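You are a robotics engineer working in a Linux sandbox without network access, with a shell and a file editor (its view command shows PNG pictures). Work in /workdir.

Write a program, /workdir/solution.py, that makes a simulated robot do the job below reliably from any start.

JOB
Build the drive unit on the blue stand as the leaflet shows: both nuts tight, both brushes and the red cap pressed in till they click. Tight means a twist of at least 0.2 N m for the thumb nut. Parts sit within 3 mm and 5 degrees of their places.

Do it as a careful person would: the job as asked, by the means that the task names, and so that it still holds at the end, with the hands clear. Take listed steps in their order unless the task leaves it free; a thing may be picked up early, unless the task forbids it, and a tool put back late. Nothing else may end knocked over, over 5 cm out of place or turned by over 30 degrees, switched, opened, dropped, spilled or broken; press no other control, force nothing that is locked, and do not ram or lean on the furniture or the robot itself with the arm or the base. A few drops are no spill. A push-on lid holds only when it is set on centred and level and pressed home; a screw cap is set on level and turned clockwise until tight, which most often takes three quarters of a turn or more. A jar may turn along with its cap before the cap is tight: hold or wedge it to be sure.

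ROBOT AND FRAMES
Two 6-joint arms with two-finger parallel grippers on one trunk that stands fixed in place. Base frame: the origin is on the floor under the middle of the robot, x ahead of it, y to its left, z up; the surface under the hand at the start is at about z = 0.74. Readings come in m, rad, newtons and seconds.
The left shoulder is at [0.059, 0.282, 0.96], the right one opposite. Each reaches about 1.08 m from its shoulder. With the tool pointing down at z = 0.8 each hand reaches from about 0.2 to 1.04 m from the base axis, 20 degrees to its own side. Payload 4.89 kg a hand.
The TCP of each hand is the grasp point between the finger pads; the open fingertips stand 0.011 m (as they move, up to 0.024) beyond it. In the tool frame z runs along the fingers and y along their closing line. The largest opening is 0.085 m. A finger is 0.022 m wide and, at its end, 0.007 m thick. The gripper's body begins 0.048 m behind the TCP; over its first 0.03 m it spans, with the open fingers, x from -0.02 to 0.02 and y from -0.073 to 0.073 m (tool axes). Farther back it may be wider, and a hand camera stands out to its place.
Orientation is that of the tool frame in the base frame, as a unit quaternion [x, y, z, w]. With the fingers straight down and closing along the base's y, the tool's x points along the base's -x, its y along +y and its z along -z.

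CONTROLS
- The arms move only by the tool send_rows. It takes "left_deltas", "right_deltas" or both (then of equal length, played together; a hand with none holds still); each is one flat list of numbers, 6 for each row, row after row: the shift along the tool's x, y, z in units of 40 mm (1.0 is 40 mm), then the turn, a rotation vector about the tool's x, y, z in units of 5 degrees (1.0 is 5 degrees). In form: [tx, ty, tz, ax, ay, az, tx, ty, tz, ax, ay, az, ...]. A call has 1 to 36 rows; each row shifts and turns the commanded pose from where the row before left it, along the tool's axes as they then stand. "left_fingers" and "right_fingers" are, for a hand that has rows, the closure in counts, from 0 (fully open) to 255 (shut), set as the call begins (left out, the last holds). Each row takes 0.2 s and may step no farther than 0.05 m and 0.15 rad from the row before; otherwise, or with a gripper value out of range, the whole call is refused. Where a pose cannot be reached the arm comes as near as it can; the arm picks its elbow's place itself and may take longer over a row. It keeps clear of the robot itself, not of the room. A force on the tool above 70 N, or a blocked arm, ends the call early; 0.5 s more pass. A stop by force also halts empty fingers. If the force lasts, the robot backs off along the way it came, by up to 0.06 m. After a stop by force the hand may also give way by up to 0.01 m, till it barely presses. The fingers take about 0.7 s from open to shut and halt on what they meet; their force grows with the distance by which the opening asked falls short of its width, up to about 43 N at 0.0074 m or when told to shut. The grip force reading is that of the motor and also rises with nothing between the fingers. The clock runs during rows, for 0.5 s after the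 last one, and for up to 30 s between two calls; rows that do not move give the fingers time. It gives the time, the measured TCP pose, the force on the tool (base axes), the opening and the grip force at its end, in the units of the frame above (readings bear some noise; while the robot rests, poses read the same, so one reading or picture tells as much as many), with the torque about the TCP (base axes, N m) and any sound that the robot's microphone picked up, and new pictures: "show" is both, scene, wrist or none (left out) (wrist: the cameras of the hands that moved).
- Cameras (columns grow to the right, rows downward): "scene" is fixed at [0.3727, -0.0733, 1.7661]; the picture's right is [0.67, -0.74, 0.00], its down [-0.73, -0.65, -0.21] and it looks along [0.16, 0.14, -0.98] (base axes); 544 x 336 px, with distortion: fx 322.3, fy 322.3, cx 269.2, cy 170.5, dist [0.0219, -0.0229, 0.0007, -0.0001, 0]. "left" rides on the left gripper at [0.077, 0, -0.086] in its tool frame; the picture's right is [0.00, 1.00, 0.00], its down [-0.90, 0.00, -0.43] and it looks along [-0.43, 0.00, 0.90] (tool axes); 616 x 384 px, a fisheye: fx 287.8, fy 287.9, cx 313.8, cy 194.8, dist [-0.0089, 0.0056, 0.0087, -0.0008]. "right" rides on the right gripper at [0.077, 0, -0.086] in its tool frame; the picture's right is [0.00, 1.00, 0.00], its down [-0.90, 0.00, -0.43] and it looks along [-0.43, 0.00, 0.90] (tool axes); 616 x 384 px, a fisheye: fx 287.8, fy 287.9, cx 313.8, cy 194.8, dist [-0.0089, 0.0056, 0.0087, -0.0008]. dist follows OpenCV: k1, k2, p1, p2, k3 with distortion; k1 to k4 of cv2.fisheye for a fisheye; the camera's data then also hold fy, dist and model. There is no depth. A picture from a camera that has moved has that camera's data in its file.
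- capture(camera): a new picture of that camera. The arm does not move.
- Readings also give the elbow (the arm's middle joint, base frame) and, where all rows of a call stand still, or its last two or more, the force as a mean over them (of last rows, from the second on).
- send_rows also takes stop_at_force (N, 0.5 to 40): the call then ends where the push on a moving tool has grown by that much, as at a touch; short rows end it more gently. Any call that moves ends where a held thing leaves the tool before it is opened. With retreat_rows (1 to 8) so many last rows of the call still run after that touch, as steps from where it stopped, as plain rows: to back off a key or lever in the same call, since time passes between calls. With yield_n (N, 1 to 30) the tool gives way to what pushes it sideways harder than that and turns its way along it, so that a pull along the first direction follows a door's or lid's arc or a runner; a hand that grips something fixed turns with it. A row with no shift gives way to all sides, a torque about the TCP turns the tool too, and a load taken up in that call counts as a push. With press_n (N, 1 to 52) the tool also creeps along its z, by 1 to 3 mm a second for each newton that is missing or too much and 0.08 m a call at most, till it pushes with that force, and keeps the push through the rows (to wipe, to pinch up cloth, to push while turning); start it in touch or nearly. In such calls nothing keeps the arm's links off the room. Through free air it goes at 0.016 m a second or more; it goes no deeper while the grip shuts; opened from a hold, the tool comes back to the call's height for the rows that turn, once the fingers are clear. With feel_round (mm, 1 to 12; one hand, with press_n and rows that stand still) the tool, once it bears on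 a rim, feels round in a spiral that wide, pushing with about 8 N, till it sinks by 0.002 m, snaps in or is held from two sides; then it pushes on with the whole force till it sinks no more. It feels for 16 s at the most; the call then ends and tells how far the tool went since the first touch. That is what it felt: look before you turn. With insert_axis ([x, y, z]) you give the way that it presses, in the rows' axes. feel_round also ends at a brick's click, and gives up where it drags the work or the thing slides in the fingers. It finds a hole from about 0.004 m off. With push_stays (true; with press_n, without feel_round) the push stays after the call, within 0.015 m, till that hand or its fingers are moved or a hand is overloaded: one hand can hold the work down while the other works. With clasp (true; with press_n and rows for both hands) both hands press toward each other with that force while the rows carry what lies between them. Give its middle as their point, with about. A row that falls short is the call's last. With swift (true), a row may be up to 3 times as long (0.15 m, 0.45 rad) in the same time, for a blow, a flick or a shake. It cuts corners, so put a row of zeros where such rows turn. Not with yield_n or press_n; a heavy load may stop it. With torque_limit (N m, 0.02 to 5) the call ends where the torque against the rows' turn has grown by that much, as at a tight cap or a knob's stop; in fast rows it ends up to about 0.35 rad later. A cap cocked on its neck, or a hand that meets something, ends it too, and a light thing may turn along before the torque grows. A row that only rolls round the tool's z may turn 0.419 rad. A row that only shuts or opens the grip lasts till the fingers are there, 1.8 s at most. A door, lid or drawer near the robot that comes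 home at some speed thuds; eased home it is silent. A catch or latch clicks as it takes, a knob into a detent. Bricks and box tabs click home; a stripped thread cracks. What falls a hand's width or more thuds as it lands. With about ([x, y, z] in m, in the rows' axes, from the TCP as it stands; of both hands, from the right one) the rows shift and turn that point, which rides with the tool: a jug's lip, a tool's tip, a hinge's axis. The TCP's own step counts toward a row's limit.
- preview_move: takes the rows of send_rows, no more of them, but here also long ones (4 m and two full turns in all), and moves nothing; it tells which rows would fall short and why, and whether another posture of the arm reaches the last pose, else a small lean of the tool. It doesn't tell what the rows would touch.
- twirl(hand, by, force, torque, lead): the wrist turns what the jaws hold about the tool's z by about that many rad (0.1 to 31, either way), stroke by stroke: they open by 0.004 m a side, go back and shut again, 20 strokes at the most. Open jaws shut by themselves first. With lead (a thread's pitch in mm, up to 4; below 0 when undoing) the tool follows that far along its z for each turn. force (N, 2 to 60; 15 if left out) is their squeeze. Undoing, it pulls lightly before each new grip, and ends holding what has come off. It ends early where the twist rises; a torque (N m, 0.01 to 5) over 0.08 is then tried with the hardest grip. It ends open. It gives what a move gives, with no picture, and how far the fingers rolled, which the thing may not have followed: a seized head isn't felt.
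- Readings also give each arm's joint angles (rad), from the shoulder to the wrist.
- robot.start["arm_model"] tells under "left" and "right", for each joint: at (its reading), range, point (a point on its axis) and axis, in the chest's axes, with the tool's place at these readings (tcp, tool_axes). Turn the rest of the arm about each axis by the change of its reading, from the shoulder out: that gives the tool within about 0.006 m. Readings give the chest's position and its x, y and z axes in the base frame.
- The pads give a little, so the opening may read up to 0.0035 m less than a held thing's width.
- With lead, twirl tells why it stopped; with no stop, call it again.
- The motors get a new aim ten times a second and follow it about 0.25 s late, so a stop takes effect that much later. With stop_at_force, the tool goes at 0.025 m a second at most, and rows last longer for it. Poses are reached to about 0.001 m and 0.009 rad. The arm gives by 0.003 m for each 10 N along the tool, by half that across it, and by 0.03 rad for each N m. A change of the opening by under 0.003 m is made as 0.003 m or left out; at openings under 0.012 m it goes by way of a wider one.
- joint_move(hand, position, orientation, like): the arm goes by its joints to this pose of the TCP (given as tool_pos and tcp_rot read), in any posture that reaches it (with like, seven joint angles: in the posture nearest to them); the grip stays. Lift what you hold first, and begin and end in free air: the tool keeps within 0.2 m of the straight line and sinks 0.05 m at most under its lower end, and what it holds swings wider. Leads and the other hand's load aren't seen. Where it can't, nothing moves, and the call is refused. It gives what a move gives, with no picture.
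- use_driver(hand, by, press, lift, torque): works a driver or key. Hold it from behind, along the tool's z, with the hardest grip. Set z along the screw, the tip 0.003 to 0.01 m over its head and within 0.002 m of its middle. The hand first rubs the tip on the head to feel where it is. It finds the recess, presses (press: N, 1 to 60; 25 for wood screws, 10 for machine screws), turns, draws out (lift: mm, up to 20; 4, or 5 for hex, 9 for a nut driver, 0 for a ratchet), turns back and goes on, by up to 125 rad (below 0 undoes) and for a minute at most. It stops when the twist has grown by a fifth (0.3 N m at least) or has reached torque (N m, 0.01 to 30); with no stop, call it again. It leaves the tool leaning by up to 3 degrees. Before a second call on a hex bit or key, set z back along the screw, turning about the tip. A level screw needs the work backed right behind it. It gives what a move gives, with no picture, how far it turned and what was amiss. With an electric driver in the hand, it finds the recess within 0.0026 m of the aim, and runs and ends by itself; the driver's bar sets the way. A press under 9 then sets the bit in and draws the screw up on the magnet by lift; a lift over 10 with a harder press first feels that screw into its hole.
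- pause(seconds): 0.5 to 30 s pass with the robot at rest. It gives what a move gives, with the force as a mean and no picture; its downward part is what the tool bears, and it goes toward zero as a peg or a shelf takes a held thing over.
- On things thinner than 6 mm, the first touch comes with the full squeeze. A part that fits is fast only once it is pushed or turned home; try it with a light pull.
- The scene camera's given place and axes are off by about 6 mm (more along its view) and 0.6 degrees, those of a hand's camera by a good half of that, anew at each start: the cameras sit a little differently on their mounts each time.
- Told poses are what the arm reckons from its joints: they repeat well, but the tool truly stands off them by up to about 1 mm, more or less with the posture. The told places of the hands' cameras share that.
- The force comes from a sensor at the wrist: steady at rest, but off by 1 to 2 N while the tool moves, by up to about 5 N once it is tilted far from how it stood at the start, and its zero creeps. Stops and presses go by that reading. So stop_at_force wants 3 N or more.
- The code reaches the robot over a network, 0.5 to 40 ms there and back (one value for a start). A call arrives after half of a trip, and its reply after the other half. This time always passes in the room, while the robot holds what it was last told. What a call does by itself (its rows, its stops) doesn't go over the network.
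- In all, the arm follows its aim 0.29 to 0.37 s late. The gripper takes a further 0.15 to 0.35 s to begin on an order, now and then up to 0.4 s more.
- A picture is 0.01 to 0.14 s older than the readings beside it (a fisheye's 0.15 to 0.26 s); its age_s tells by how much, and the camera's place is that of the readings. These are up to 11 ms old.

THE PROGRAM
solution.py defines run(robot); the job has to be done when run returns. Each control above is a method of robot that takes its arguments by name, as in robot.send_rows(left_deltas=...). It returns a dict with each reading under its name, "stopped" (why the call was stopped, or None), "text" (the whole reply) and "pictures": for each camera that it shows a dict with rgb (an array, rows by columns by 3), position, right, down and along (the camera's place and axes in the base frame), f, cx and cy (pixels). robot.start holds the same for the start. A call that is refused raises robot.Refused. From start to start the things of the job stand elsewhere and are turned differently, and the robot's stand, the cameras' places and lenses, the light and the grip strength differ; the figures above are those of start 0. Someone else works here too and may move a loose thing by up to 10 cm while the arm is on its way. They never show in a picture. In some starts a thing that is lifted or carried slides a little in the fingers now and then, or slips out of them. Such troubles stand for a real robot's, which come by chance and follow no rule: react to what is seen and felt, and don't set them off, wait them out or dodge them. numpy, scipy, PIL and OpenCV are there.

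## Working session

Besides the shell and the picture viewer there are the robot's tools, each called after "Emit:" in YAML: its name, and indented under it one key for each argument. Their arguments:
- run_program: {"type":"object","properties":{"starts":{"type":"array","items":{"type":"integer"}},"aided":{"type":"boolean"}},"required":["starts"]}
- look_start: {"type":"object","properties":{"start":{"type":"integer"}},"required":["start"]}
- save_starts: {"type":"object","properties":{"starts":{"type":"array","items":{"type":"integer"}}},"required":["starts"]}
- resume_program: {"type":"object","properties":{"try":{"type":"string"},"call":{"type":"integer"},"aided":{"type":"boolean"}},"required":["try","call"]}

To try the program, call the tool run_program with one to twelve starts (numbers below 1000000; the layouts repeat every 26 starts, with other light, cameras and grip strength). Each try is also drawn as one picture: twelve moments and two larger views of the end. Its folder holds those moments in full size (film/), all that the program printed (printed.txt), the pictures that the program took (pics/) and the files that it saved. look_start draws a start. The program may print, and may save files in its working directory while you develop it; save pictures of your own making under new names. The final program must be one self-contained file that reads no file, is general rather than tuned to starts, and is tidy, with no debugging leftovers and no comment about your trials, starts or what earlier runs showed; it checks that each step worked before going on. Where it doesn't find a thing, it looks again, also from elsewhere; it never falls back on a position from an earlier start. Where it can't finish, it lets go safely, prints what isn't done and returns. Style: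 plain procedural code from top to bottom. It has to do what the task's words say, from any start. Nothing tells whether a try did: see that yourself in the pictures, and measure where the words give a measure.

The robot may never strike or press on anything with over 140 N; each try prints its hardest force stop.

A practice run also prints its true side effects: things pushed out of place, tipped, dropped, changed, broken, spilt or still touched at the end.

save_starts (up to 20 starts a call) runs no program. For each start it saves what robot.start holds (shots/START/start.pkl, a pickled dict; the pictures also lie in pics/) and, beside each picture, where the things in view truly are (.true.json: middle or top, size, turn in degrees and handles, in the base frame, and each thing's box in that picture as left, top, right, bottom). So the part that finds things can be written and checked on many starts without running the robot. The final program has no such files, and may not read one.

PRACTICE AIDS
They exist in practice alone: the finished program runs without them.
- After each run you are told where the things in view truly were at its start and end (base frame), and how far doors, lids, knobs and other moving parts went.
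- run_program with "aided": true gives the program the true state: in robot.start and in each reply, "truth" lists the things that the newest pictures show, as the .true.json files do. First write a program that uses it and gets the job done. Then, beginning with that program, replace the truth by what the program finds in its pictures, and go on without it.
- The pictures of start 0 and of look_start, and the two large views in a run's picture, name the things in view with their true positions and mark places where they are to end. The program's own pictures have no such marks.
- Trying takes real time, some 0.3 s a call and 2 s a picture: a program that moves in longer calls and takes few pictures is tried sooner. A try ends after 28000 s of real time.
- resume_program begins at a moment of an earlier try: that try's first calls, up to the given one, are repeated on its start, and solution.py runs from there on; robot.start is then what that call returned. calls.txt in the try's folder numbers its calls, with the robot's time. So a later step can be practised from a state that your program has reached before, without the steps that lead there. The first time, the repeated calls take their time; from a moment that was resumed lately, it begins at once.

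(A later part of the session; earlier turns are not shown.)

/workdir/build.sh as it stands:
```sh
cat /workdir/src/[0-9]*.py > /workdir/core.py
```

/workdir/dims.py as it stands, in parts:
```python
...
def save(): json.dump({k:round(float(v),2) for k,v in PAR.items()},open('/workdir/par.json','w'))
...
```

```bash
cd /workdir && python3 -c "
from PIL import Image
import glob
n=[219,221,223,234,236,238,240,245,247]
W=Image.new('RGB',(616*3,384*3))
for i,k in enumerate(n):
    W.paste(Image.open(f'runs/037_start123/pics/{k}_right.png'),(616*(i%3),384*(i//3)))
W.save('/tmp/m.png')
"; cat src/45_find.py; cat src/25_parts.py; cat runs/037_start123/pics/234_right.json
```

```text
# ---------------------------------------------------------------- finding things

CELL, STOREY, STOREYS = 2.0, 4.0, 17
PEDESTALS = {"bearing": 6, "washer": 8}
SEARCH_ORDER = FIXTURES + ("armature", "field", "bracket", "shield", "fan", "pulley", "bearing", "brush", "cap", "nut",
                           "collar", "washer", "long sleeve", "short sleeve")


def resting_ways(tilts, spins=(0,), step=15):
    """Orientations to try, in groups that look too much alike to be told apart before they are fitted."""
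    groups = []
    for tilt in tilts:
        if 75 < tilt < 110:
            ways = [turn(way * Z) @ turn(tilt * X) for way in range(0, 360, step)]
        else:
            ways = [turn(tilt * heading(way)) for way in range(0, 360, 45 if tilt % 180 else 360)]
        groups.append([way @ turn(spin * Z) for way in ways for spin in spins])
    return groups


def ways_to_try(kind, fallen):
    """A part that may have fallen could lie any way up."""
    half_turn = range(0, 180, 12)
    if kind in FIXTURES:
        return [resting_ways([0], spins)[0] for spins in ((-3, 0, 3), range(-24, -5, 3), range(6, 25, 3))]
    if kind == "armature":
        return resting_ways([78, 84, 90, 96, 102], step=5)
    if kind == "shield" and fallen:
        return resting_ways([0, 15], half_turn) + resting_ways([90, 96, 102], (90,), 5)
    if kind in ("shield", "field", "bracket"):
        tilts = [0, 15, 32] if kind == "bracket" or fallen else [0]
        return resting_ways(tilts + [180] * fallen, half_turn) + resting_ways([90] * fallen, (60, 90, 120), 10)
    if kind == "brush":
        return resting_ways([90] + [180] * fallen)
    if kind == "fan":
        return resting_ways([0] + [25, 90, 155, 180] * fallen, (0, 10, 20))
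    if kind in ("nut", "cap"):
        return resting_ways([0, 25, 50, 90, 155, 180])
    return resting_ways([0, 25, 65, 90])


def colour_volume(views, low, high):
    """For cells in storeys over the bench: how much the views from above agree on each colour there."""
    places = np.stack(np.meshgrid(*[np.arange(low[axis], high[axis], CELL) for axis in (0, 1)], indexing="ij"), -1)
    cells = np.zeros((IRON + 1, STOREYS, *places.shape[:2]), np.uint8)
    for storey in range(STOREYS):
        height = BENCH + STOREY * storey
        sums = np.zeros((*places.shape[:2], len(cells)), np.float32)
        sums[..., AIR] = 1
        for view in views:
            slant = norm(places - view.pose[:2, 3]) / (view.pose[2, 3] - height)
            near = slant < (0.7 if len(views) > 6 else 1.3)
            pixels = project(view, np.column_stack([places[near], np.full(near.sum(), height)]))
            weights = look_up(view.free, pixels) / (1 + (slant[near] / 0.35) ** 2) ** 1.5
            sums[near] += (look_up(colour_layers(view), pixels, slice(None)) * weights.astype(np.float32)).T
        cells[:, storey] = np.moveaxis(255 * sums / sums[..., :IRON].sum(-1, keepdims=True), -1, 0)
    return Record(cells=cells, places=places)


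def template(shape, way, most=90):
    """Points on top of a shape turned that way, and points just beside it, with their colours and weights."""
    points = apply(way, shape.skin - shape.middle)
    floor = points[:, 2].min()
    order = np.argsort(points[:, 2])
    order = order[points[order, 2] - floor < STOREY * (STOREYS - 1)]
    size = int(shape.radius / CELL) + 6
    top = np.full((2 * size, 2 * size), -1)
    top[tuple(np.round(points[order, :2] / CELL).astype(int).T + size)] = np.arange(len(order))
    top = ndimage.grey_closing(top, 2 + int(shape.spacing > CELL))
    distance, nearest = ndimage.distance_transform_edt(top < 0, return_indices=True)
    blocks = []
    for zone, sign in ((top >= 0, 1), ((distance > 1.5) & (distance < 3), -1)):
        cells = np.random.default_rng(0).permutation(np.argwhere(zone))[:most]
        source = order[top[tuple(nearest[:, cells[:, 0], cells[:, 1]])]]
        colours = shape.colours[source]
        weights = np.bincount(colours)[colours] ** -0.5
        blocks.append((cells - size, points[source, 2] - floor, colours, sign * weights / weights.sum() / 255))
    return [np.concatenate(column) for column in zip(*blocks)], -floor


def guesses(volume, kind, allowed, fallen, most):
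    """The most likely places of a kind of thing; at each, the best pose of every group of orientations."""
    shape, (_, _, rows, columns) = SHAPES[kind], volume.cells.shape
    key = np.bincount(shape.colours, 1 + 4 * (shape.colours < DARK)).argmax()
    present = ndimage.uniform_filter(volume.cells[key, 1:14].max(0), 3) > 90
    reach = 1 + 2 * int(np.clip(0.5 * shape.radius, 4, 22) / CELL)
    stride = 1 if shape.radius < 25 else 2 if shape.radius < 110 else 3
    spots = np.argwhere((ndimage.maximum_filter(present, reach) & allowed)[::stride, ::stride]) * stride
    if not len(spots):
        return []
    places = volume.places[tuple(spots.T)]
    groups = []
    for ways in ways_to_try(kind, fallen):
        scores, poses = [], []
        for way in ways:
            (cells, heights, colours, weights), middle = template(shape, way)
            for lift in (0,) if kind in FIXTURES else (0, 7, 15):
                storeys = np.minimum(np.round((heights + lift) / STOREY).astype(int), STOREYS - 1)
                offsets = ((colours.astype(int) * STOREYS + storeys) * rows + cells[:, 0]) * columns + cells[:, 1]
                found = volume.cells.take(np.add.outer(offsets, spots @ (columns, 1)), mode="clip")
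                scores.append(weights.astype(np.float32) @ found.astype(np.float32))
                poses.append(shift((BENCH + lift + middle) * Z) @ way @ shift(-shape.middle))
        groups.append((np.max(scores, 0), np.argmax(scores, 0), poses))
    best, answer = np.max([scores - 0.12 * (number > 0) for number, (scores, _, _) in enumerate(groups)], 0), []
    while len(answer) < most and best.max() > 0.2:
        apart = norm(places - places[best.argmax()])
        picks = [(np.where(apart < 8, scores, -1), choice, poses) for scores, choice, poses in groups]
        answer.append([shift(np.r_[places[scores.argmax()], 0]) @ poses[choice[scores.argmax()]]
                       for number, (scores, choice, poses) in enumerate(picks)
                       if number == 0 or scores.max() > best.max() - 0.25])
        best[apart < max(13, 0.6 * shape.radius)] = -1
    return answer


def colour_match(kind, pose, views, others=()):
    """How much of a shape shows its own colours, less how much of what lies just round it does so too."""
    shape, sums = SHAPES[kind], np.array([(0.0, 5.0), (0.0, 3.0)])
    skin, normals, colours = shape.skin[:600], shape.normals[:600], shape.colours[:600]
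    mirrors_the_bench = (colours >= PALE) & (normals @ pose[2, :3] < 0.4)
    for view in views:
        eye = apply(inverse(pose), view.pose[:3, 3])
        facing = np.clip(np.sum(normals * unit(eye - skin), 1), 0, 1) ** 2
        facing *= ~hidden_by(shape, skin + normals, eye) * np.where(mirrors_the_bench, 0.1, 1)
        edges = visible_edges(shape, pose, view, most=120)
        ways = unit(shape.points[edges] - eye)
        aside = unit(np.cross(ways, shape.tangents[edges]))
        aside *= np.sign(np.sum(aside * shape.outward[edges], 1, keepdims=True))
        beside = shape.points[edges] + aside * (0.8 + norm(eye - shape.middle) / 150)
        clear = ~hidden_by(shape, beside + 250 * ways, eye)
        rim = colour_at(shape, shape.points[edges] - 0.9 * shape.outward[edges])
        for row, (points, expected, weights) in enumerate(((skin, colours, facing), (beside, rim, clear))):
            points = apply(pose, points)
            weights = weights * in_sight(view, points, others)
            sums[row] += weights @ (look_up(colour_layers(view), project(view, points), expected) / 255), weights.sum()
    return sums[0, 0] / sums[0, 1] - sums[1, 0] / sums[1, 1]


def likeness(kind, pose, views, others=()):
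    return (colour_match(kind, pose, views, others) + edge_match(kind, pose, views, others)) / 2


def middle_of(thing):
    return apply(thing.pose, SHAPES[thing.kind].middle)


def skin_of(thing):
    return apply(thing.pose, SHAPES[thing.kind].skin)


def things_near(things, place, distance):
    return [thing for thing in things if norm(middle_of(thing) - place) < SHAPES[thing.kind].radius + distance]


def best_views(views, place, count):
    showing = [view for view in views if look_up(view.free, project(view, place))]
    return sorted(showing, key=lambda view: norm(view.pose[:3, 3] - place))[:count]


def overlap(thing, others):
    """The share of a thing that would lie inside other things, their holes, or the bench."""
    shape = SHAPES[thing.kind]
    points = apply(thing.pose, np.vstack([shape.skin[:200], (shape.skin - 2 * shape.normals)[:200]]))
    inside = points[:, 2] < BENCH - 1.5
    for other in others:
        shape = SHAPES[other.kind]
        inside |= colour_at(Record(grid=shape.core, origin=shape.origin), apply(inverse(other.pose), points))
    return inside.mean()


def supports(kind, place, known):
    """The heights of the flat surfaces that a thing at this place could rest on."""
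    heights = [BENCH]
    for thing in known:
        spots = apply(inverse(thing.pose), np.column_stack([circle(8, *place[:2], corners=8), np.full(8, BENCH + 3)]))
        if thing.kind in FIXTURES + ("stand",) and kind not in FIXTURES and colour_at(SHAPES[thing.kind], spots).any():
            heights.append(BENCH + (6 if thing.kind == "stand" else 9))
            if thing.kind == "board" and kind in PEDESTALS:
                heights.append(heights[-1] + PEDESTALS[kind])
    return heights


def examine(kind, poses, views, known):
    """Fits each of several poses at one place, and gives the thing that explains the pictures best."""
    shape = SHAPES[kind]
    place = apply(poses[0], shape.middle)
    views = best_views(views, place, 6 if shape.radius > 60 else 4)
    near = things_near(known, place, shape.radius + 15)
    tall = [thing for thing in near if thing.kind != "board"]
    reaches = (12, 8, 5, 3, 2, 1.5) if kind == "board" else (5, 4, 3, 2, 1.5)
    options = []
    for pose in poses:
        free = [] if kind in FIXTURES else [fit(kind, pose, views, tall, reaches, (5, 5, 4, 6, 6, 10))]
        axis, flat = pose[:3, 2], []
        square = axis * ((0, 0, 1) if abs(axis[2]) > 0.7 else (1, 1, 0))
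        if angle_between(axis, square) < 9 and kind != "armature":
            pose = turn(swing_to(axis, square), apply(pose, shape.middle)) @ pose
            lowest = apply(pose, shape.corners)[:, 2].min()
            flat = [fit(kind, shift((height - lowest) * Z) @ pose, views, tall, reaches, FLAT)
                    for height in supports(kind, place, near)]
        free = [a for a in free if all(np.abs(apply(a - b, shape.corners)[:, 2]).max() > 2.2
                                       or norm(apply(a - b, shape.middle)[:2]) > 1.5 for b in flat)]
        for fitted, bonus in [(fitted, 0) for fitted in free] + [(fitted, 0.04) for fitted in flat]:
            thing = Record(kind=kind, pose=fitted, state="loose")
            thing.score = likeness(kind, fitted, views, tall) - overlap(thing, near) + bonus
            options.append(thing)
    return max(options, key=lambda thing: thing.score + 0.02 * thing.pose[2, 2])


def find_things(volume, views, wanted, known, allowed, fallen=False):
    """Looks for the wanted kinds of things, the large ones first, as they may hide or mimic small ones."""
    found = []
    for kind in sorted(set(wanted), key=SEARCH_ORDER.index):
        count, free, options, chosen = wanted.count(kind), allowed.copy(), [], []
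        for thing in known + found:
            if thing.kind not in FIXTURES + ("stand", "armature") and SHAPES[kind].radius < 25:
                free &= ~footprint(volume, thing)
            elif thing.kind in FIXTURES and kind in FIXTURES:
                free &= ~grown(footprint(volume, thing), 20)
        for poses in guesses(volume, kind, free, fallen, count + 14):
            options.append(examine(kind, poses, views, known + found))
            chosen = []
            for thing in sorted(options, key=lambda thing: -thing.score):
                if len(chosen) < count and thing.score > 0.5 and overlap(thing, chosen) < 0.1 and all(
                        norm(middle_of(thing) - middle_of(other)) > 12 for other in chosen):
                    chosen.append(thing)
            if len(chosen) == count and chosen[-1].score > (0.66 if len(options) > count + 1 else 0.8):
                break
        found += chosen
        LOG.append((kind, options, chosen))
    return found


def backdrop(volume, stand):
    """How far each cell lies behind the foot of a leaflet that stands at the back of the bench."""
    ahead = volume.places[..., 0] - stand.pose[0, 3]
    covered = (volume.cells[GREEN, 0] < 110).astype(np.uint8)
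    covered = cv2.morphologyEx(covered, cv2.MORPH_OPEN, np.ones((9, 61), np.uint8))
    covered = np.cumprod((covered & (ahead > 160))[::-1], 0)[::-1]
    return CELL * np.cumsum(covered, 0)


def footprint(volume, thing):
    marks = np.zeros(volume.places.shape[:2], np.uint8)
    cells = np.round((skin_of(thing)[:, :2] - volume.places[0, 0]) / CELL).astype(int)
    marks[tuple(cells[np.all((cells >= 0) & (cells < marks.shape), 1)].T)] = 1
    return cv2.morphologyEx(marks, cv2.MORPH_CLOSE, np.ones((7, 7), np.uint8)) > 0


LOG = []


# ---------------------------------------------------------------- the kit

ROD = 39.0
SIDEWAYS = (1, 2, 0)
BOTH = (-1, 1)
BOLTS = list(itertools.product((-46.1, 46.1), (-42.1, 42.1)))


def flange(tip):
    return hull(circle(56, corners=60), circle(tip, 0, ROD), circle(tip, 0, -ROD))


def kit_solids():
    """Every part with its z along the motor's axis, from its lowest face up; a brush from its tip back.

    The ends of the rods and of the shaft count from their tops and have no edges where they are cut off.
    """
    return {
        "stand": [prism(box(116, 110), 0, 5.6, BLUE), prism(box(44, 100, radius=8), 5.6, 39.5, BLUE),
                  *[rod(13.2, 5.6, 6.3, PALE, *bolt) for bolt in BOLTS],
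                  *[rod(4, 39.5, 46, PALE, 0, 24.5 * a) for a in BOTH], rod(11.5, 8, 39.5, AIR)],
        "shield": [prism(flange(20), 0, 8, PALE), rod(38, 8, 14, PALE), rod(31.5, 8, 14, AIR), rod(15, 0, 8, AIR),
                   *[rod(5.4, 0, 8, AIR, 0, 24.5 * a) for a in BOTH],
                   *[rod(5.7, 8, 126, PALE, 0, ROD * a) for a in BOTH]],
        "field": [*[prism(box(6, 9, 24.7, angle=a + b), low, low + 8, COPPER)
                    for low in (0, 38) for a in (0, 180) for b in (-36, -18, 0, 18, 36)],
                  prism(flange(16), 8, 38, IRON), rod(42.8, 8, 38, AIR),
                  *[rod(7, 8, 38, AIR, 0, ROD * a) for a in BOTH]],
        "armature": [rod(8.8, 0.5, 128.5, PALE), rod(9.6, 128.5, 202.4, PALE), rod(9.6, 202.4, 204, PALE, top=7),
                     rod(15, 49.5, 55.5, PALE), rod(24, 55.5, 58.5, COPPER, top=33), rod(33, 58.5, 68, COPPER),
                     rod(39.3, 68, 98, IRON), rod(33, 98, 105, COPPER),
                     rod(33, 105, 108, COPPER, top=24), rod(23.6, 108, 128.5, COPPER)],
        "bracket": [*[prism(box(14, 17, 21 * a), 0, 18, DARK) for a in BOTH],
                    *[rod(14, low, low + 1, GOLD, 0, 9, axes=SIDEWAYS) for low in (-29, 28)],
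                    rod(9, -29, 29, AIR, 0, 9, axes=SIDEWAYS),
                    prism(flange(20), 18, 25.2, PALE), rod(38.3, 25.2, 31.6, PALE),
                    rod(31.5, 25.2, 31.6, AIR), rod(15, 18, 25.2, AIR),
                    *[rod(7.4, 18, 25.2, AIR, 0, ROD * a) for a in BOTH]],
        "bearing": [rod(30, 0, 9, PALE), rod(24.6, 0, 9, RED), rod(16.4, 0, 9, PALE), rod(11, 0, 9, AIR)],
        "short sleeve": [rod(12.7, 0, 27, DARK), rod(7, 0, 27, AIR)],
        "long sleeve": [rod(12.9, 0, 35, PALE), rod(7, 0, 35, AIR)],
        "washer": [rod(18, 0, 2.4, PALE), rod(7.3, 0, 2.4, AIR)],
        "nut": [rod(15, 0, 6.2, GOLD), rod(25, 6.2, 14, GOLD), rod(25, 14, 15, GOLD, top=23.8), rod(6.5, 0, 15, AIR)],
        "brush": [prism(box(4.8, 4.8), 0, 7, IRON), rod(7.5, 7, 18.6, GOLD),
                  prism(circle(14.8, corners=8, start=22.5), 18.6, 35.4, DARK)],
        "collar": [rod(17.8, 0, 14.8, GOLD), rod(10.4, 0, 14.8, AIR)],
        "fan": [rod(56, 0, 1.5, GOLD), rod(20, 1.5, 12, GOLD),
                *[prism(box(18.4, 1.5, 18.8, angle=a), 1.5, 12, GOLD) for a in range(0, 360, 30)],
                rod(10.2, 0, 12, AIR)],
        "pulley": [rod(40, 0, 3.5, PALE), rod(40, 3.5, 9, PALE, top=28), rod(28, 9, 14.5, PALE, top=40),
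                   rod(40, 14.5, 18, PALE), rod(10.4, 0, 18, AIR)],
        "cap": [rod(17, 0, 11.7, RED), rod(17, 11.7, 15.1, RED, top=11.2), rod(10.4, 0, 10, AIR)],
        "rod's end": [rod(6, -16, -1, PALE), rod(6, -1, 0, PALE, top=4.2)],
        "shaft's end": [rod(9.9, -20, -1.6, PALE), rod(9.9, -1.6, 0, PALE, top=7)],
        "post": [prism(box(100, 80), 0, 9, WOOD), prism(box(40, 40, radius=4), 9, 61, WOOD),
                 rod(11.5, 20, 61, AIR)],
        "cradle": [prism(box(110, 80), 0, 9, WOOD),
                   *[prism(box(8, 32, 24 * a), 9, 29, WOOD) for a in BOTH]],
        "board": [prism(box(116, 210), 0, 9, WOOD)],
    }


FIXTURES = ("board", "post", "cradle")
KIT = ["shield", "short sleeve", "short sleeve", "bearing", "field", "long sleeve", "long sleeve", "armature",
       "bracket", "washer", "washer", "bearing", "nut", "nut", "brush", "brush", "collar", "fan", "pulley", "cap"]
SHAPES = {}


def build_shapes():
    for name, solids in kit_solids().items():
        SHAPES[name] = make_shape(solids, 4.0 if name in FIXTURES + ("stand",) else 2.0 if name in KIT else 1.0)


{"position": [0.6325, -0.0977, 1.01], "right": [-0.004, 1.0, -0.0049], "down": [0.9023, 0.0058, 0.4311], "along": [0.4311, -0.0028, -0.9023], "f": 287.8, "cx": 313.8, "cy": 194.8, "fy": 287.9, "dist": [-0.0089, 0.0056, 0.0087, -0.0008], "model": "fisheye", "age_s": 0.231}
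```

View /tmp/m.png

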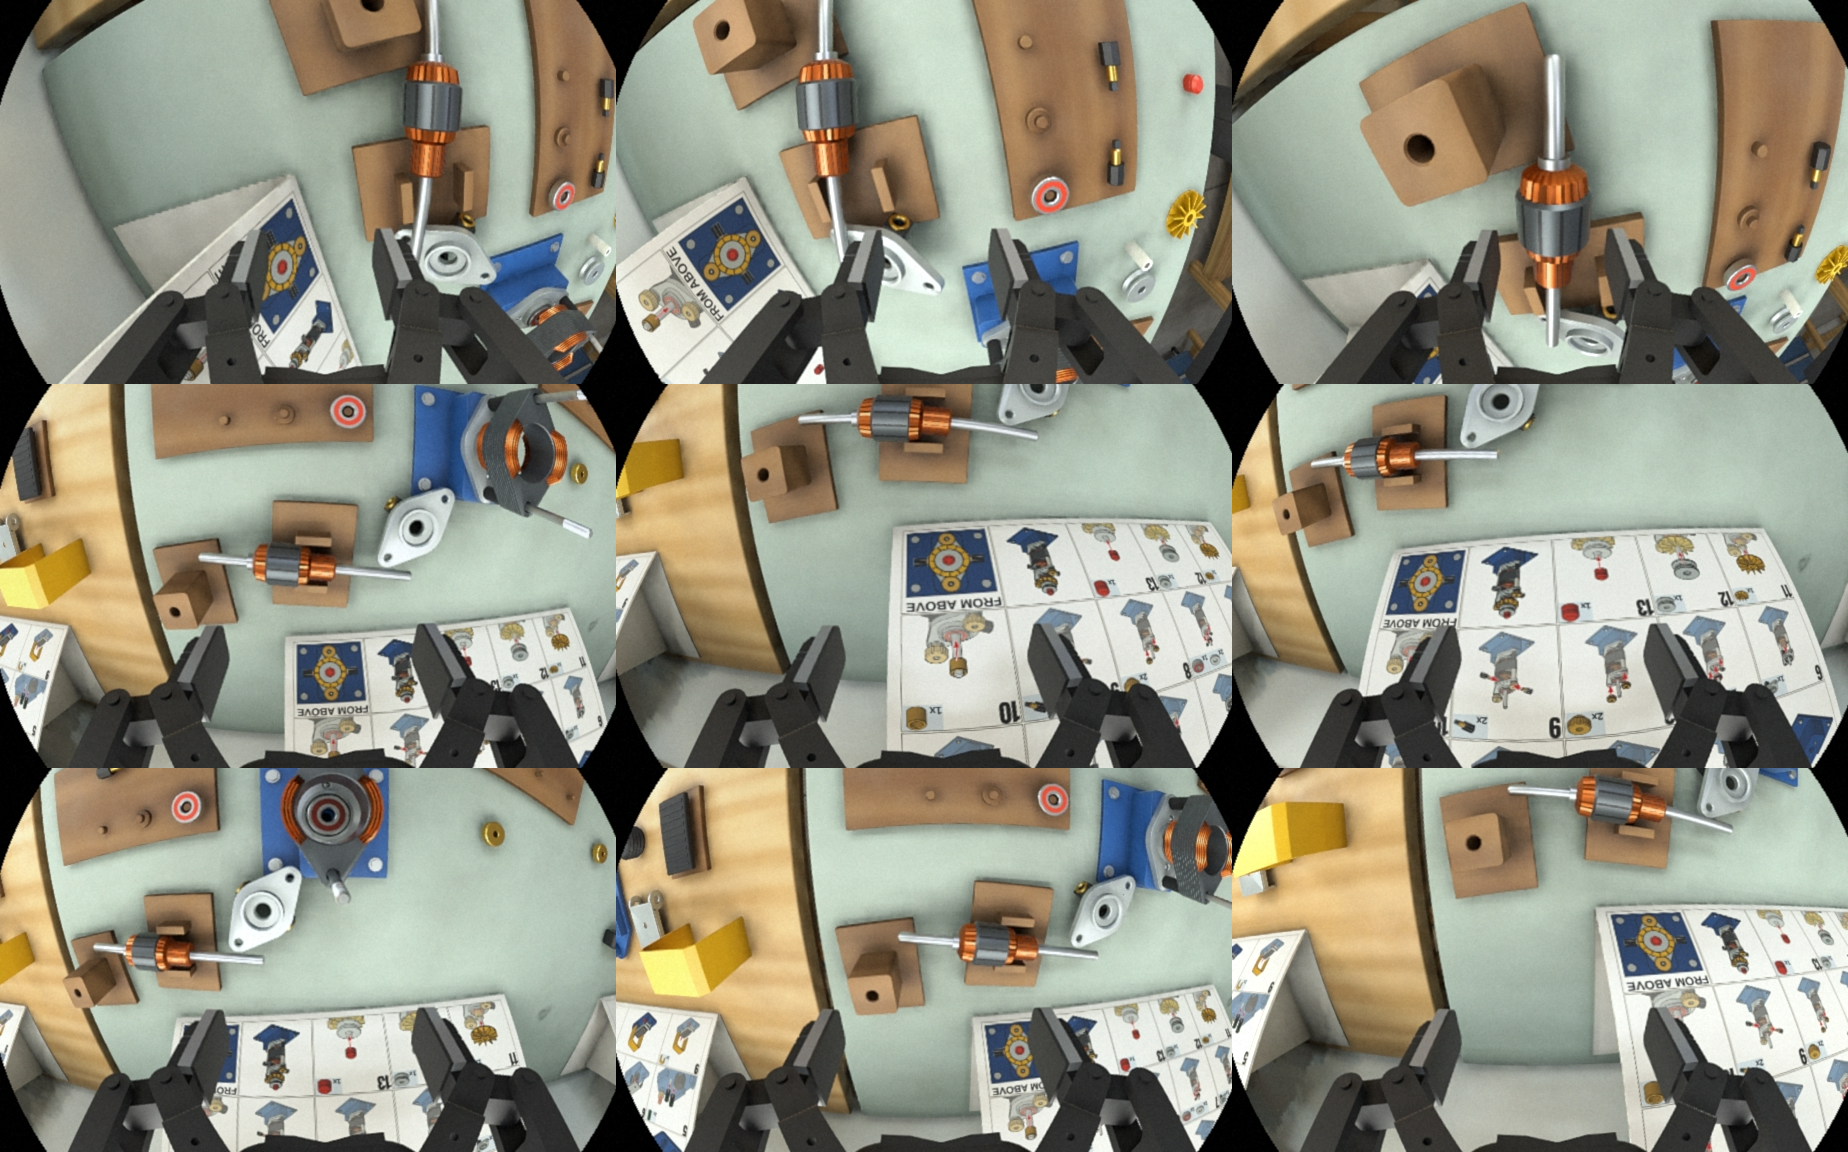

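```bash
cd /workdir; cat mk.sh; ls
```

```text
cd /workdir; sh build.sh; cat core.py harness.py ${1:-body.py} > solution.py; python3 -m py_compile solution.py
__pycache__
all11.sh
blk.sh
body.py
body36.py
body_parts.py
build.sh
cache.pkl
cam.py
cells
chaos.py
chaos2.py
cols.npy
core.py
dev.py
dims.py
e.py
ed.py
ex_reach.py
exlib.py
final.py
final_037.py
full.py
harness.py
mk.sh
par26.sh
pics
rep.sh
runs
s20_78.pkl
shots
solution.py
src
src_029
src_034
src_035
src_036
st1.py
start0
strip.py
t1.py
t10.py
t11.py
t12.py
t13.py
t14.py
t15.py
t16.py
t17.py
t18.py
t19.py
t2.py
t20.py
t21.py
t22.py
t23.py
t24.py
t25.py
t26.py
t27.py
t28.py
t29.py
t3.py
t30.py
t31.py
t32.py
t33.py
t34.py
t4.py
t5.py
t5b.py
t6.py
t7.py
t8.py
t9.py
tools_view.py
truth.py
view
vv.py
vv2.py
```

```bash
cd /workdir; cat src/78_seats.py | sed -n 1,140p; cat t22.py; cat dev.py; sed -n '/^def fill/,$p' src/85_fit.py; grep -n "def run_views" -A25 dims.py
```

```text
# ---------------------------------------------------------------- where the parts belong

THREAD, PITCH = 6.3, 1.0
ROD_TOP, SHAFT_TOP = 125.2, 171.5
PUSH_FITS = ("brush", "cap")
CARRIERS = FLANGED + ("collar", "fan", "pulley", "cap")


def make_seat(kind, poses, entry, drop=0, lean=80, pin=None):
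    """A part goes in against its seat's z axis, or straight down onto the bench.

    Its entry is how far before the seat it meets what it goes onto, its drop how far it may be left to slide by itself.
    """
    return Record(kind=kind, poses=np.array(poses), out=poses[0][:3, 2] if entry else Z, entry=entry, drop=drop,
                  lean=lean, pin=pin, part=None, done=False, tries=0, surveys=0, strokes=0)


def leaflet_steps(cell):
    """The leaflet's steps, each a list of seats. Levels count from the top of the stand."""
    base = cell.stand.pose @ shift(40 * Z)
    rods = [Record(kind="rod's end", owner="shield", pose=base @ shift((0, ROD * side, ROD_TOP)), play=1)
            for side in BOTH]
    shaft = Record(kind="shaft's end", owner="armature", pose=base @ shift(SHAFT_TOP * Z), play=4)
    cell.pins = rods + [shaft]
    for pin in cell.pins:
        pin.off = np.zeros(3)

    def in_the_middle(kind, level, entry, drop=0, pin=None):
        return make_seat(kind, alike(kind, base @ shift(level * Z)), entry - level, drop, pin=pin)

    def on_the_shaft(kind, level, drop=0):
        return in_the_middle(kind, level, SHAFT_TOP, drop, shaft)

    def on_the_rods(kind, level, drop=0):
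        return [make_seat(kind, alike(kind, pin.pose @ shift((level - ROD_TOP) * Z)), ROD_TOP - level, drop, pin=pin)
                for pin in rods]

    brushes = [base @ shift((12.4 * side, 0, 91.1)) @ turn(90 * side * Y) for side in BOTH]
    return [[in_the_middle("shield", 0, 6)],
            [in_the_middle("bearing", 8, 14, 5.5), *on_the_rods("short sleeve", 8, 40)],
            [in_the_middle("field", 27, ROD_TOP - 8)],
            [in_the_middle("armature", SHAFT_TOP - 204, 17)],
            on_the_rods("long sleeve", 65),
            [in_the_middle("bracket", 82, SHAFT_TOP - 18, pin=shaft)],
            [on_the_shaft("bearing", 107.3, 5.5), *on_the_rods("washer", 107.3, 6)],
            on_the_rods("nut", 110 + THREAD),
            [make_seat("brush", [pose, pose @ turn(180 * Z)], 16.6) for pose in brushes],
            [on_the_shaft("collar", 116.3, 12)],
            [on_the_shaft("fan", 131.3)],
            [on_the_shaft("pulley", 143.3)],
            [on_the_shaft("cap", 162.4)]]


def resting_tilts(kind):
    """How a part may be set down, the best first: the right way up, or at least nearer to that."""
    return (90,) if kind in ("armature", "brush") else (0, 75, 90) if kind in ("nut", "fan", "bracket") else (0, 90)


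def bench_seat(cell, thing, tilt):
    """A free place on the bench for a thing, tilted so: near where it is, and with room all round."""
    shape, area = SHAPES[thing.kind], cell.area
    heights = height_map(obstacles(cell, thing), 4)[map_cells(area.places.reshape(-1, 2))]
    taken = heights.reshape(area.allowed.shape) > BENCH
    room = CELL * ndimage.distance_transform_edt(ndimage.binary_erosion(area.allowed, iterations=12) & ~taken)
    cells = np.argwhere(room[::5, ::5] > 20) * 5
    places = area.places[tuple(cells.T)]
    ways = [turn(spin * Z) @ turn(tilt * X) @ shift(-shape.middle) for spin in range(0, 360, 15)]
    rooms, strides = [], (room.shape[1], 1)
    for way in ways:
        under = np.round(apply(way, shape.skin[:250])[:, :2] / CELL).astype(int)
        rooms.append(room.take(np.add.outer(cells @ strides, under @ strides), mode="clip").min(1))
    far = np.maximum(0, norm(places - nearer_hand(cell, middle_of(thing)).base[:2]) - 680)
    near_the_stand = np.maximum(0, 170 - norm(places - cell.stand.pose[:2, 3]))
    most, distance = np.max(rooms, 0), norm(places - middle_of(thing)[:2])
    best = np.argmin(1200 / np.clip(most, 1, 45) + 0.06 * distance + 0.2 * (far + near_the_stand))
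    spins = (90, 270) if tilt else (0,)
    if tilt and thing.kind in ("field", "bracket"):
        spins = (61, 119, 241, 299) if tilt == 90 else (0, 180)
    ways = [way @ turn(spin * Z) for way, left in zip(ways, rooms) if left[best] >= 0.6 * most[best] for spin in spins]
    poses = [shift((*places[best], BENCH - apply(way, shape.corners)[:, 2].min())) @ way for way in ways]
    return make_seat(thing.kind, poses, 0, 3, MOST_LEAN)


def neighbours(cell, thing, distance=120):
    return [other for other in things_near(cell.things, middle_of(thing), distance)
            if other is not thing and other.state != "held" and other.kind != "board"]


def lying_on(cell, thing):
    """The loose parts that the thing would strike on its way up."""
    points, covering = skin_of(thing), []
    for other in neighbours(cell, thing):
        if other.state == "loose":
            over = skin_of(other)
            pairs = cKDTree(points[:, :2]).sparse_distance_matrix(cKDTree(over[:, :2]), 0.8, output_type="ndarray")
            if len(pairs) > 8 and np.mean(over[pairs["j"], 2] - points[pairs["i"], 2]) > 2:
                covering.append(other)
    return covering


def plan_aside(cell, thing):
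    for tilt in resting_tilts(thing.kind):
        plan = plan_move(cell, thing, bench_seat(cell, thing, tilt))
        if plan:
            return plan
    return None


def plan_for(cell, thing, seat):
    """The move to the seat, unless the thing can be gripped with much more room for setting it aside first."""
    direct = plan_move(cell, thing, seat)
    if direct and (direct.pick_cost < 4.5 or thing in cell.set_aside):
        return direct
    aside = plan_aside(cell, thing)
    return direct if direct and not (aside and aside.pick_cost < direct.pick_cost - 2.5) else aside


def next_move(cell, thing, seat):
    """What brings a thing nearer to its seat: the move there itself, one that makes it possible, or None."""
    in_the_way = thing
    for _ in range(3):
        in_the_way = (lying_on(cell, in_the_way) + [in_the_way])[0]
    plan = plan_aside(cell, in_the_way) if in_the_way is not thing else None
    plan = plan or plan_for(cell, thing, seat)
    near = cKDTree(skin_of(thing))
    for other in sorted(neighbours(cell, thing, 60), key=lambda other: near.query(skin_of(other)[:200])[0].min()):
        if not plan and other.state == "loose" and other.kind in KIT and other not in cell.set_aside:
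            plan = plan_aside(cell, other)
    return plan


def hemmed_in(cell, thing):
    """Whether the unit will have grown too high beside a part for the hand to get at it."""
    if thing.state != "loose" or thing.kind not in KIT or norm((middle_of(thing) - cell.stand.pose[:3, 3])[:2]) > 115:
        return False
    seats = sum(cell.steps, [])
    number = [seat.kind for seat in seats].index(thing.kind)
    unit_by_then = [Record(kind=seat.kind, pose=seat.poses[0], state="fixed") for seat in seats[:number]]
    later = Record(**{**vars(cell), "things": unit_by_then + [cell.stand, thing]})
    plan = plan_move(later, thing, seats[number])
from dims import *
import sys
build_shapes();rng=np.random.default_rng(1)
CASES={'shield':[(101.6,90)],'field':[(90,59),(90,90),(180,0)],'bracket':[(180,0),(90,62),(100,90),(22,0),(165,0)],'bearing':[(90,0)],'washer':[(0,0),(90,0)],'nut':[(180,0),(50,0),(90,0)],'brush':[(90,0),(180,0)],'fan':[(180,0),(90,0)],'pulley':[(90,0)],'cap':[(90,0),(180,0)],'collar':[(90,0)],'long sleeve':[(90,0)]}
for kind in sys.argv[1:] or CASES:
  for tilt,spin in CASES[kind]:
    out=[];t=time.time()
    for trial in range(3):
        cell=load_state(None,f'cells/{(0,1,20)[trial]}.pkl');cell.steps=leaflet_steps(cell);cell.set_aside=[]
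        for seat in sum(cell.steps,[]):
            th=[t for t in cell.things if t.kind==seat.kind and t.state=='loose'][0]
            if seat.kind==kind: break
            th.pose=seat.poses[0];th.state='fixed'
        place=bench_seat(cell,th,0).poses[0][:3,3];way=turn((rng.uniform(0,120)+120*trial)*Z)@turn(tilt*X)@turn(spin*Z)@shift(-SHAPES[kind].middle)
        th.pose=shift((*place[:2],BENCH-apply(way,SHAPES[kind].corners)[:,2].min()))@way;s=''
        for n in range(4):
            p=next_move(cell,th,seat)
            if not p: s+='FAIL';break
            if p.thing is not th: s+='OTHER';break
            s+=f"p{p.grip.pitch}/{angle_between(p.pick[:3,2],-Z):.0f}/{angle_between((p.target@inverse(p.grip.pose))[:3,2],-Z):.0f}"+(' OK' if p.seat is seat else f'>t{angle_between(p.target[:3,2],Z):.0f} ')
            th.pose=p.target;cell.set_aside.append(th)
            if p.seat is seat: break
        out.append(s)
    print(kind,tilt,spin,' | '.join(out),f'{time.time()-t:.0f}s',flush=True)
import os; os.environ['OPENBLAS_NUM_THREADS']='1'
from core import *
import core, cam, pickle, time, glob
from truth import truth
from tools_view import grid
NAME={'end shield':'shield','field stack':'field','motor armature':'armature','brush bracket':'bracket','ball bearing':'bearing','thick washer':'washer','shaft collar':'collar','cooling fan':'fan','belt pulley':'pulley','thumb nut':'nut','carbon brush':'brush'}
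def raw_views(i,mounts=None):
    "survey+calibration views; tcp reconstructed from told camera pose"
    V=[]
    for p in cam.dataset(i):
        R=cam.Rc(p)@NOMINAL_MOUNT[:3,:3].T
        v=make_view(p,Record(held=None,name=p['hand'],pose=shift(p['position']*1000-R@NOMINAL_MOUNT[:3,3]),opening=85,tint=None,mount=mounts[p['hand']] if mounts else NOMINAL_MOUNT));v.file=p['file'];v.hand=p['hand'];V.append(v)
    for W in (V[24:31],V[31:]):
        t=bench_tint(W)
        for v in V:
            if v.hand==W[0].hand: v.tint=t
    return V
def draw(view,items,s=3,box=None,others=(),margin=12,size=None):
    "items: (kind,pose); returns BGR crop with edge dots"
    P=[]
    for kind,pose in items:
        sh=SHAPES[kind];ch=visible_edges(sh,pose,view,others,most=500);P.append(project(view,apply(pose,sh.points[ch])))
    if box is None:
        A=np.vstack([project(view,apply(p,SHAPES[k].corners)) for k,p in items]);c=(A.min(0)+A.max(0))/2;r=(A.max(0)-A.min(0)).max()/2+margin
        box=[int(x) for x in (*(c-r),*(c+r))]
    if size: s=size/max(box[2]-box[0],box[3]-box[1])
    M=np.array([[s,0,-s*box[0]],[0,s,-s*box[1]]],float)
    im=cv2.warpAffine(view.image,M,(int(s*(box[2]-box[0])),int(s*(box[3]-box[1]))),flags=cv2.INTER_CUBIC)
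    im=np.clip(im,0,255).astype(np.uint8)[:,:,::-1].copy()
    for k,p in enumerate(P):
        for q in p: cv2.circle(im,(int(round((q[0]-box[0])*s)),int(round((q[1]-box[1])*s))),1 if s>2 else 0,[(255,0,255),(0,0,255),(255,255,0),(0,255,0)][k%4],-1)
    return im
def rough_stand(V):
    B=[]
    for v in V[:24]:
        im=v.image[:240];r,c=np.nonzero((im[...,2]>1.45*im[...,0]+10)&(im[...,2]>1.15*im[...,1]))
        if len(r):
            d=sight_lines(v,np.c_[c,r]);o=v.pose[:3,3];P=o+d*((755-o[2])/d[:,2:]);B.append(P[(P[:,0]<800)&(P[:,0]>450)&(abs(P[:,1]-30)<250)&(norm(P[:,:2]-o[:2])<170)])
    return np.median(np.concatenate(B),0)

COL=np.array([(255,0,255),(0,200,0),(40,80,130),(255,0,0),(0,230,230),(0,130,255),(0,0,255),(0,0,0),(255,255,255)],float)
def classes(v): return (np.einsum('kij,kc->ijc',colour_layers(v)/255,COL)*(0.4+0.6*v.free[...,None])).astype(np.uint8)

def sight_lines(view, pixels):
    flat = (np.asarray(pixels, float) - view.centre) / view.focal
    radius = np.maximum(norm(flat), 1e-9)
    angle, k = radius, view.distortion
    for _ in range(4):
        square = angle ** 2
        angle = radius / (1 + square * (k[0] + square * (k[1] + square * (k[2] + square * k[3]))))
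    local = np.concatenate([flat * (np.sin(angle) / radius)[..., None], np.cos(angle)[..., None]], -1)
    return local @ view.pose[:3, :3].T


def fill(cell, seat):
    """Fetches a part, fits it, and makes sure by touch and by sight that it sits in its seat."""
    plan = fetch(cell, seat)
    bring(cell, plan)
    approach(cell, plan)
    for _ in range(3):
        arrived = insert(cell, plan) or seat.kind in PUSH_FITS
        let_go(cell, plan, plan.target)
        count_as_fitted(plan)
        views, height = [look(cell, plan.hand)], 0
        sight_pins(cell, views[0])
        if not arrived and stuck_height(cell, plan, views):
            views += views_of_seat(cell, plan)
            height = stuck_height(cell, plan, views[1:])
        seat.part = None
        if not (height and take_again(cell, plan, height)):
            count_as_fitted(plan)
            check_unit(cell, plan, views)
            return
    raise Setback(f"the {seat.kind} sticks short of its seat")


87:def run_views(d,cell,a,b,opening=85):
88-    V=[]
89-    for f in sorted(glob.glob(f'/workdir/runs/{d}/pics/*.png')):
90-        n,h=os.path.basename(f)[:-4].split('_')
91-        if a<=int(n)<=b and h!='scene':
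92-            p=cam.load(f);hand=cell.hands[h=='right'];R=cam.Rc(p)@NOMINAL_MOUNT[:3,:3].T
93-            V.append(make_view(p,Record(held=None,pose=shift(p['position']*1000-R@NOMINAL_MOUNT[:3,3]+hand.offset),opening=opening,tint=hand.tint,mount=hand.mount)))
94-    return V
95-def replay_search(cell,kind,place,V):
96-    it=iter(V);lf=core.look_from;core.look_from=lambda *a,**k:next(it);core.note=lambda *a,**k:print(*a);core.LOG.clear()
97-    try: return core.search_round(cell,kind,np.array(place,float))
98-    finally: core.look_from=lf
```

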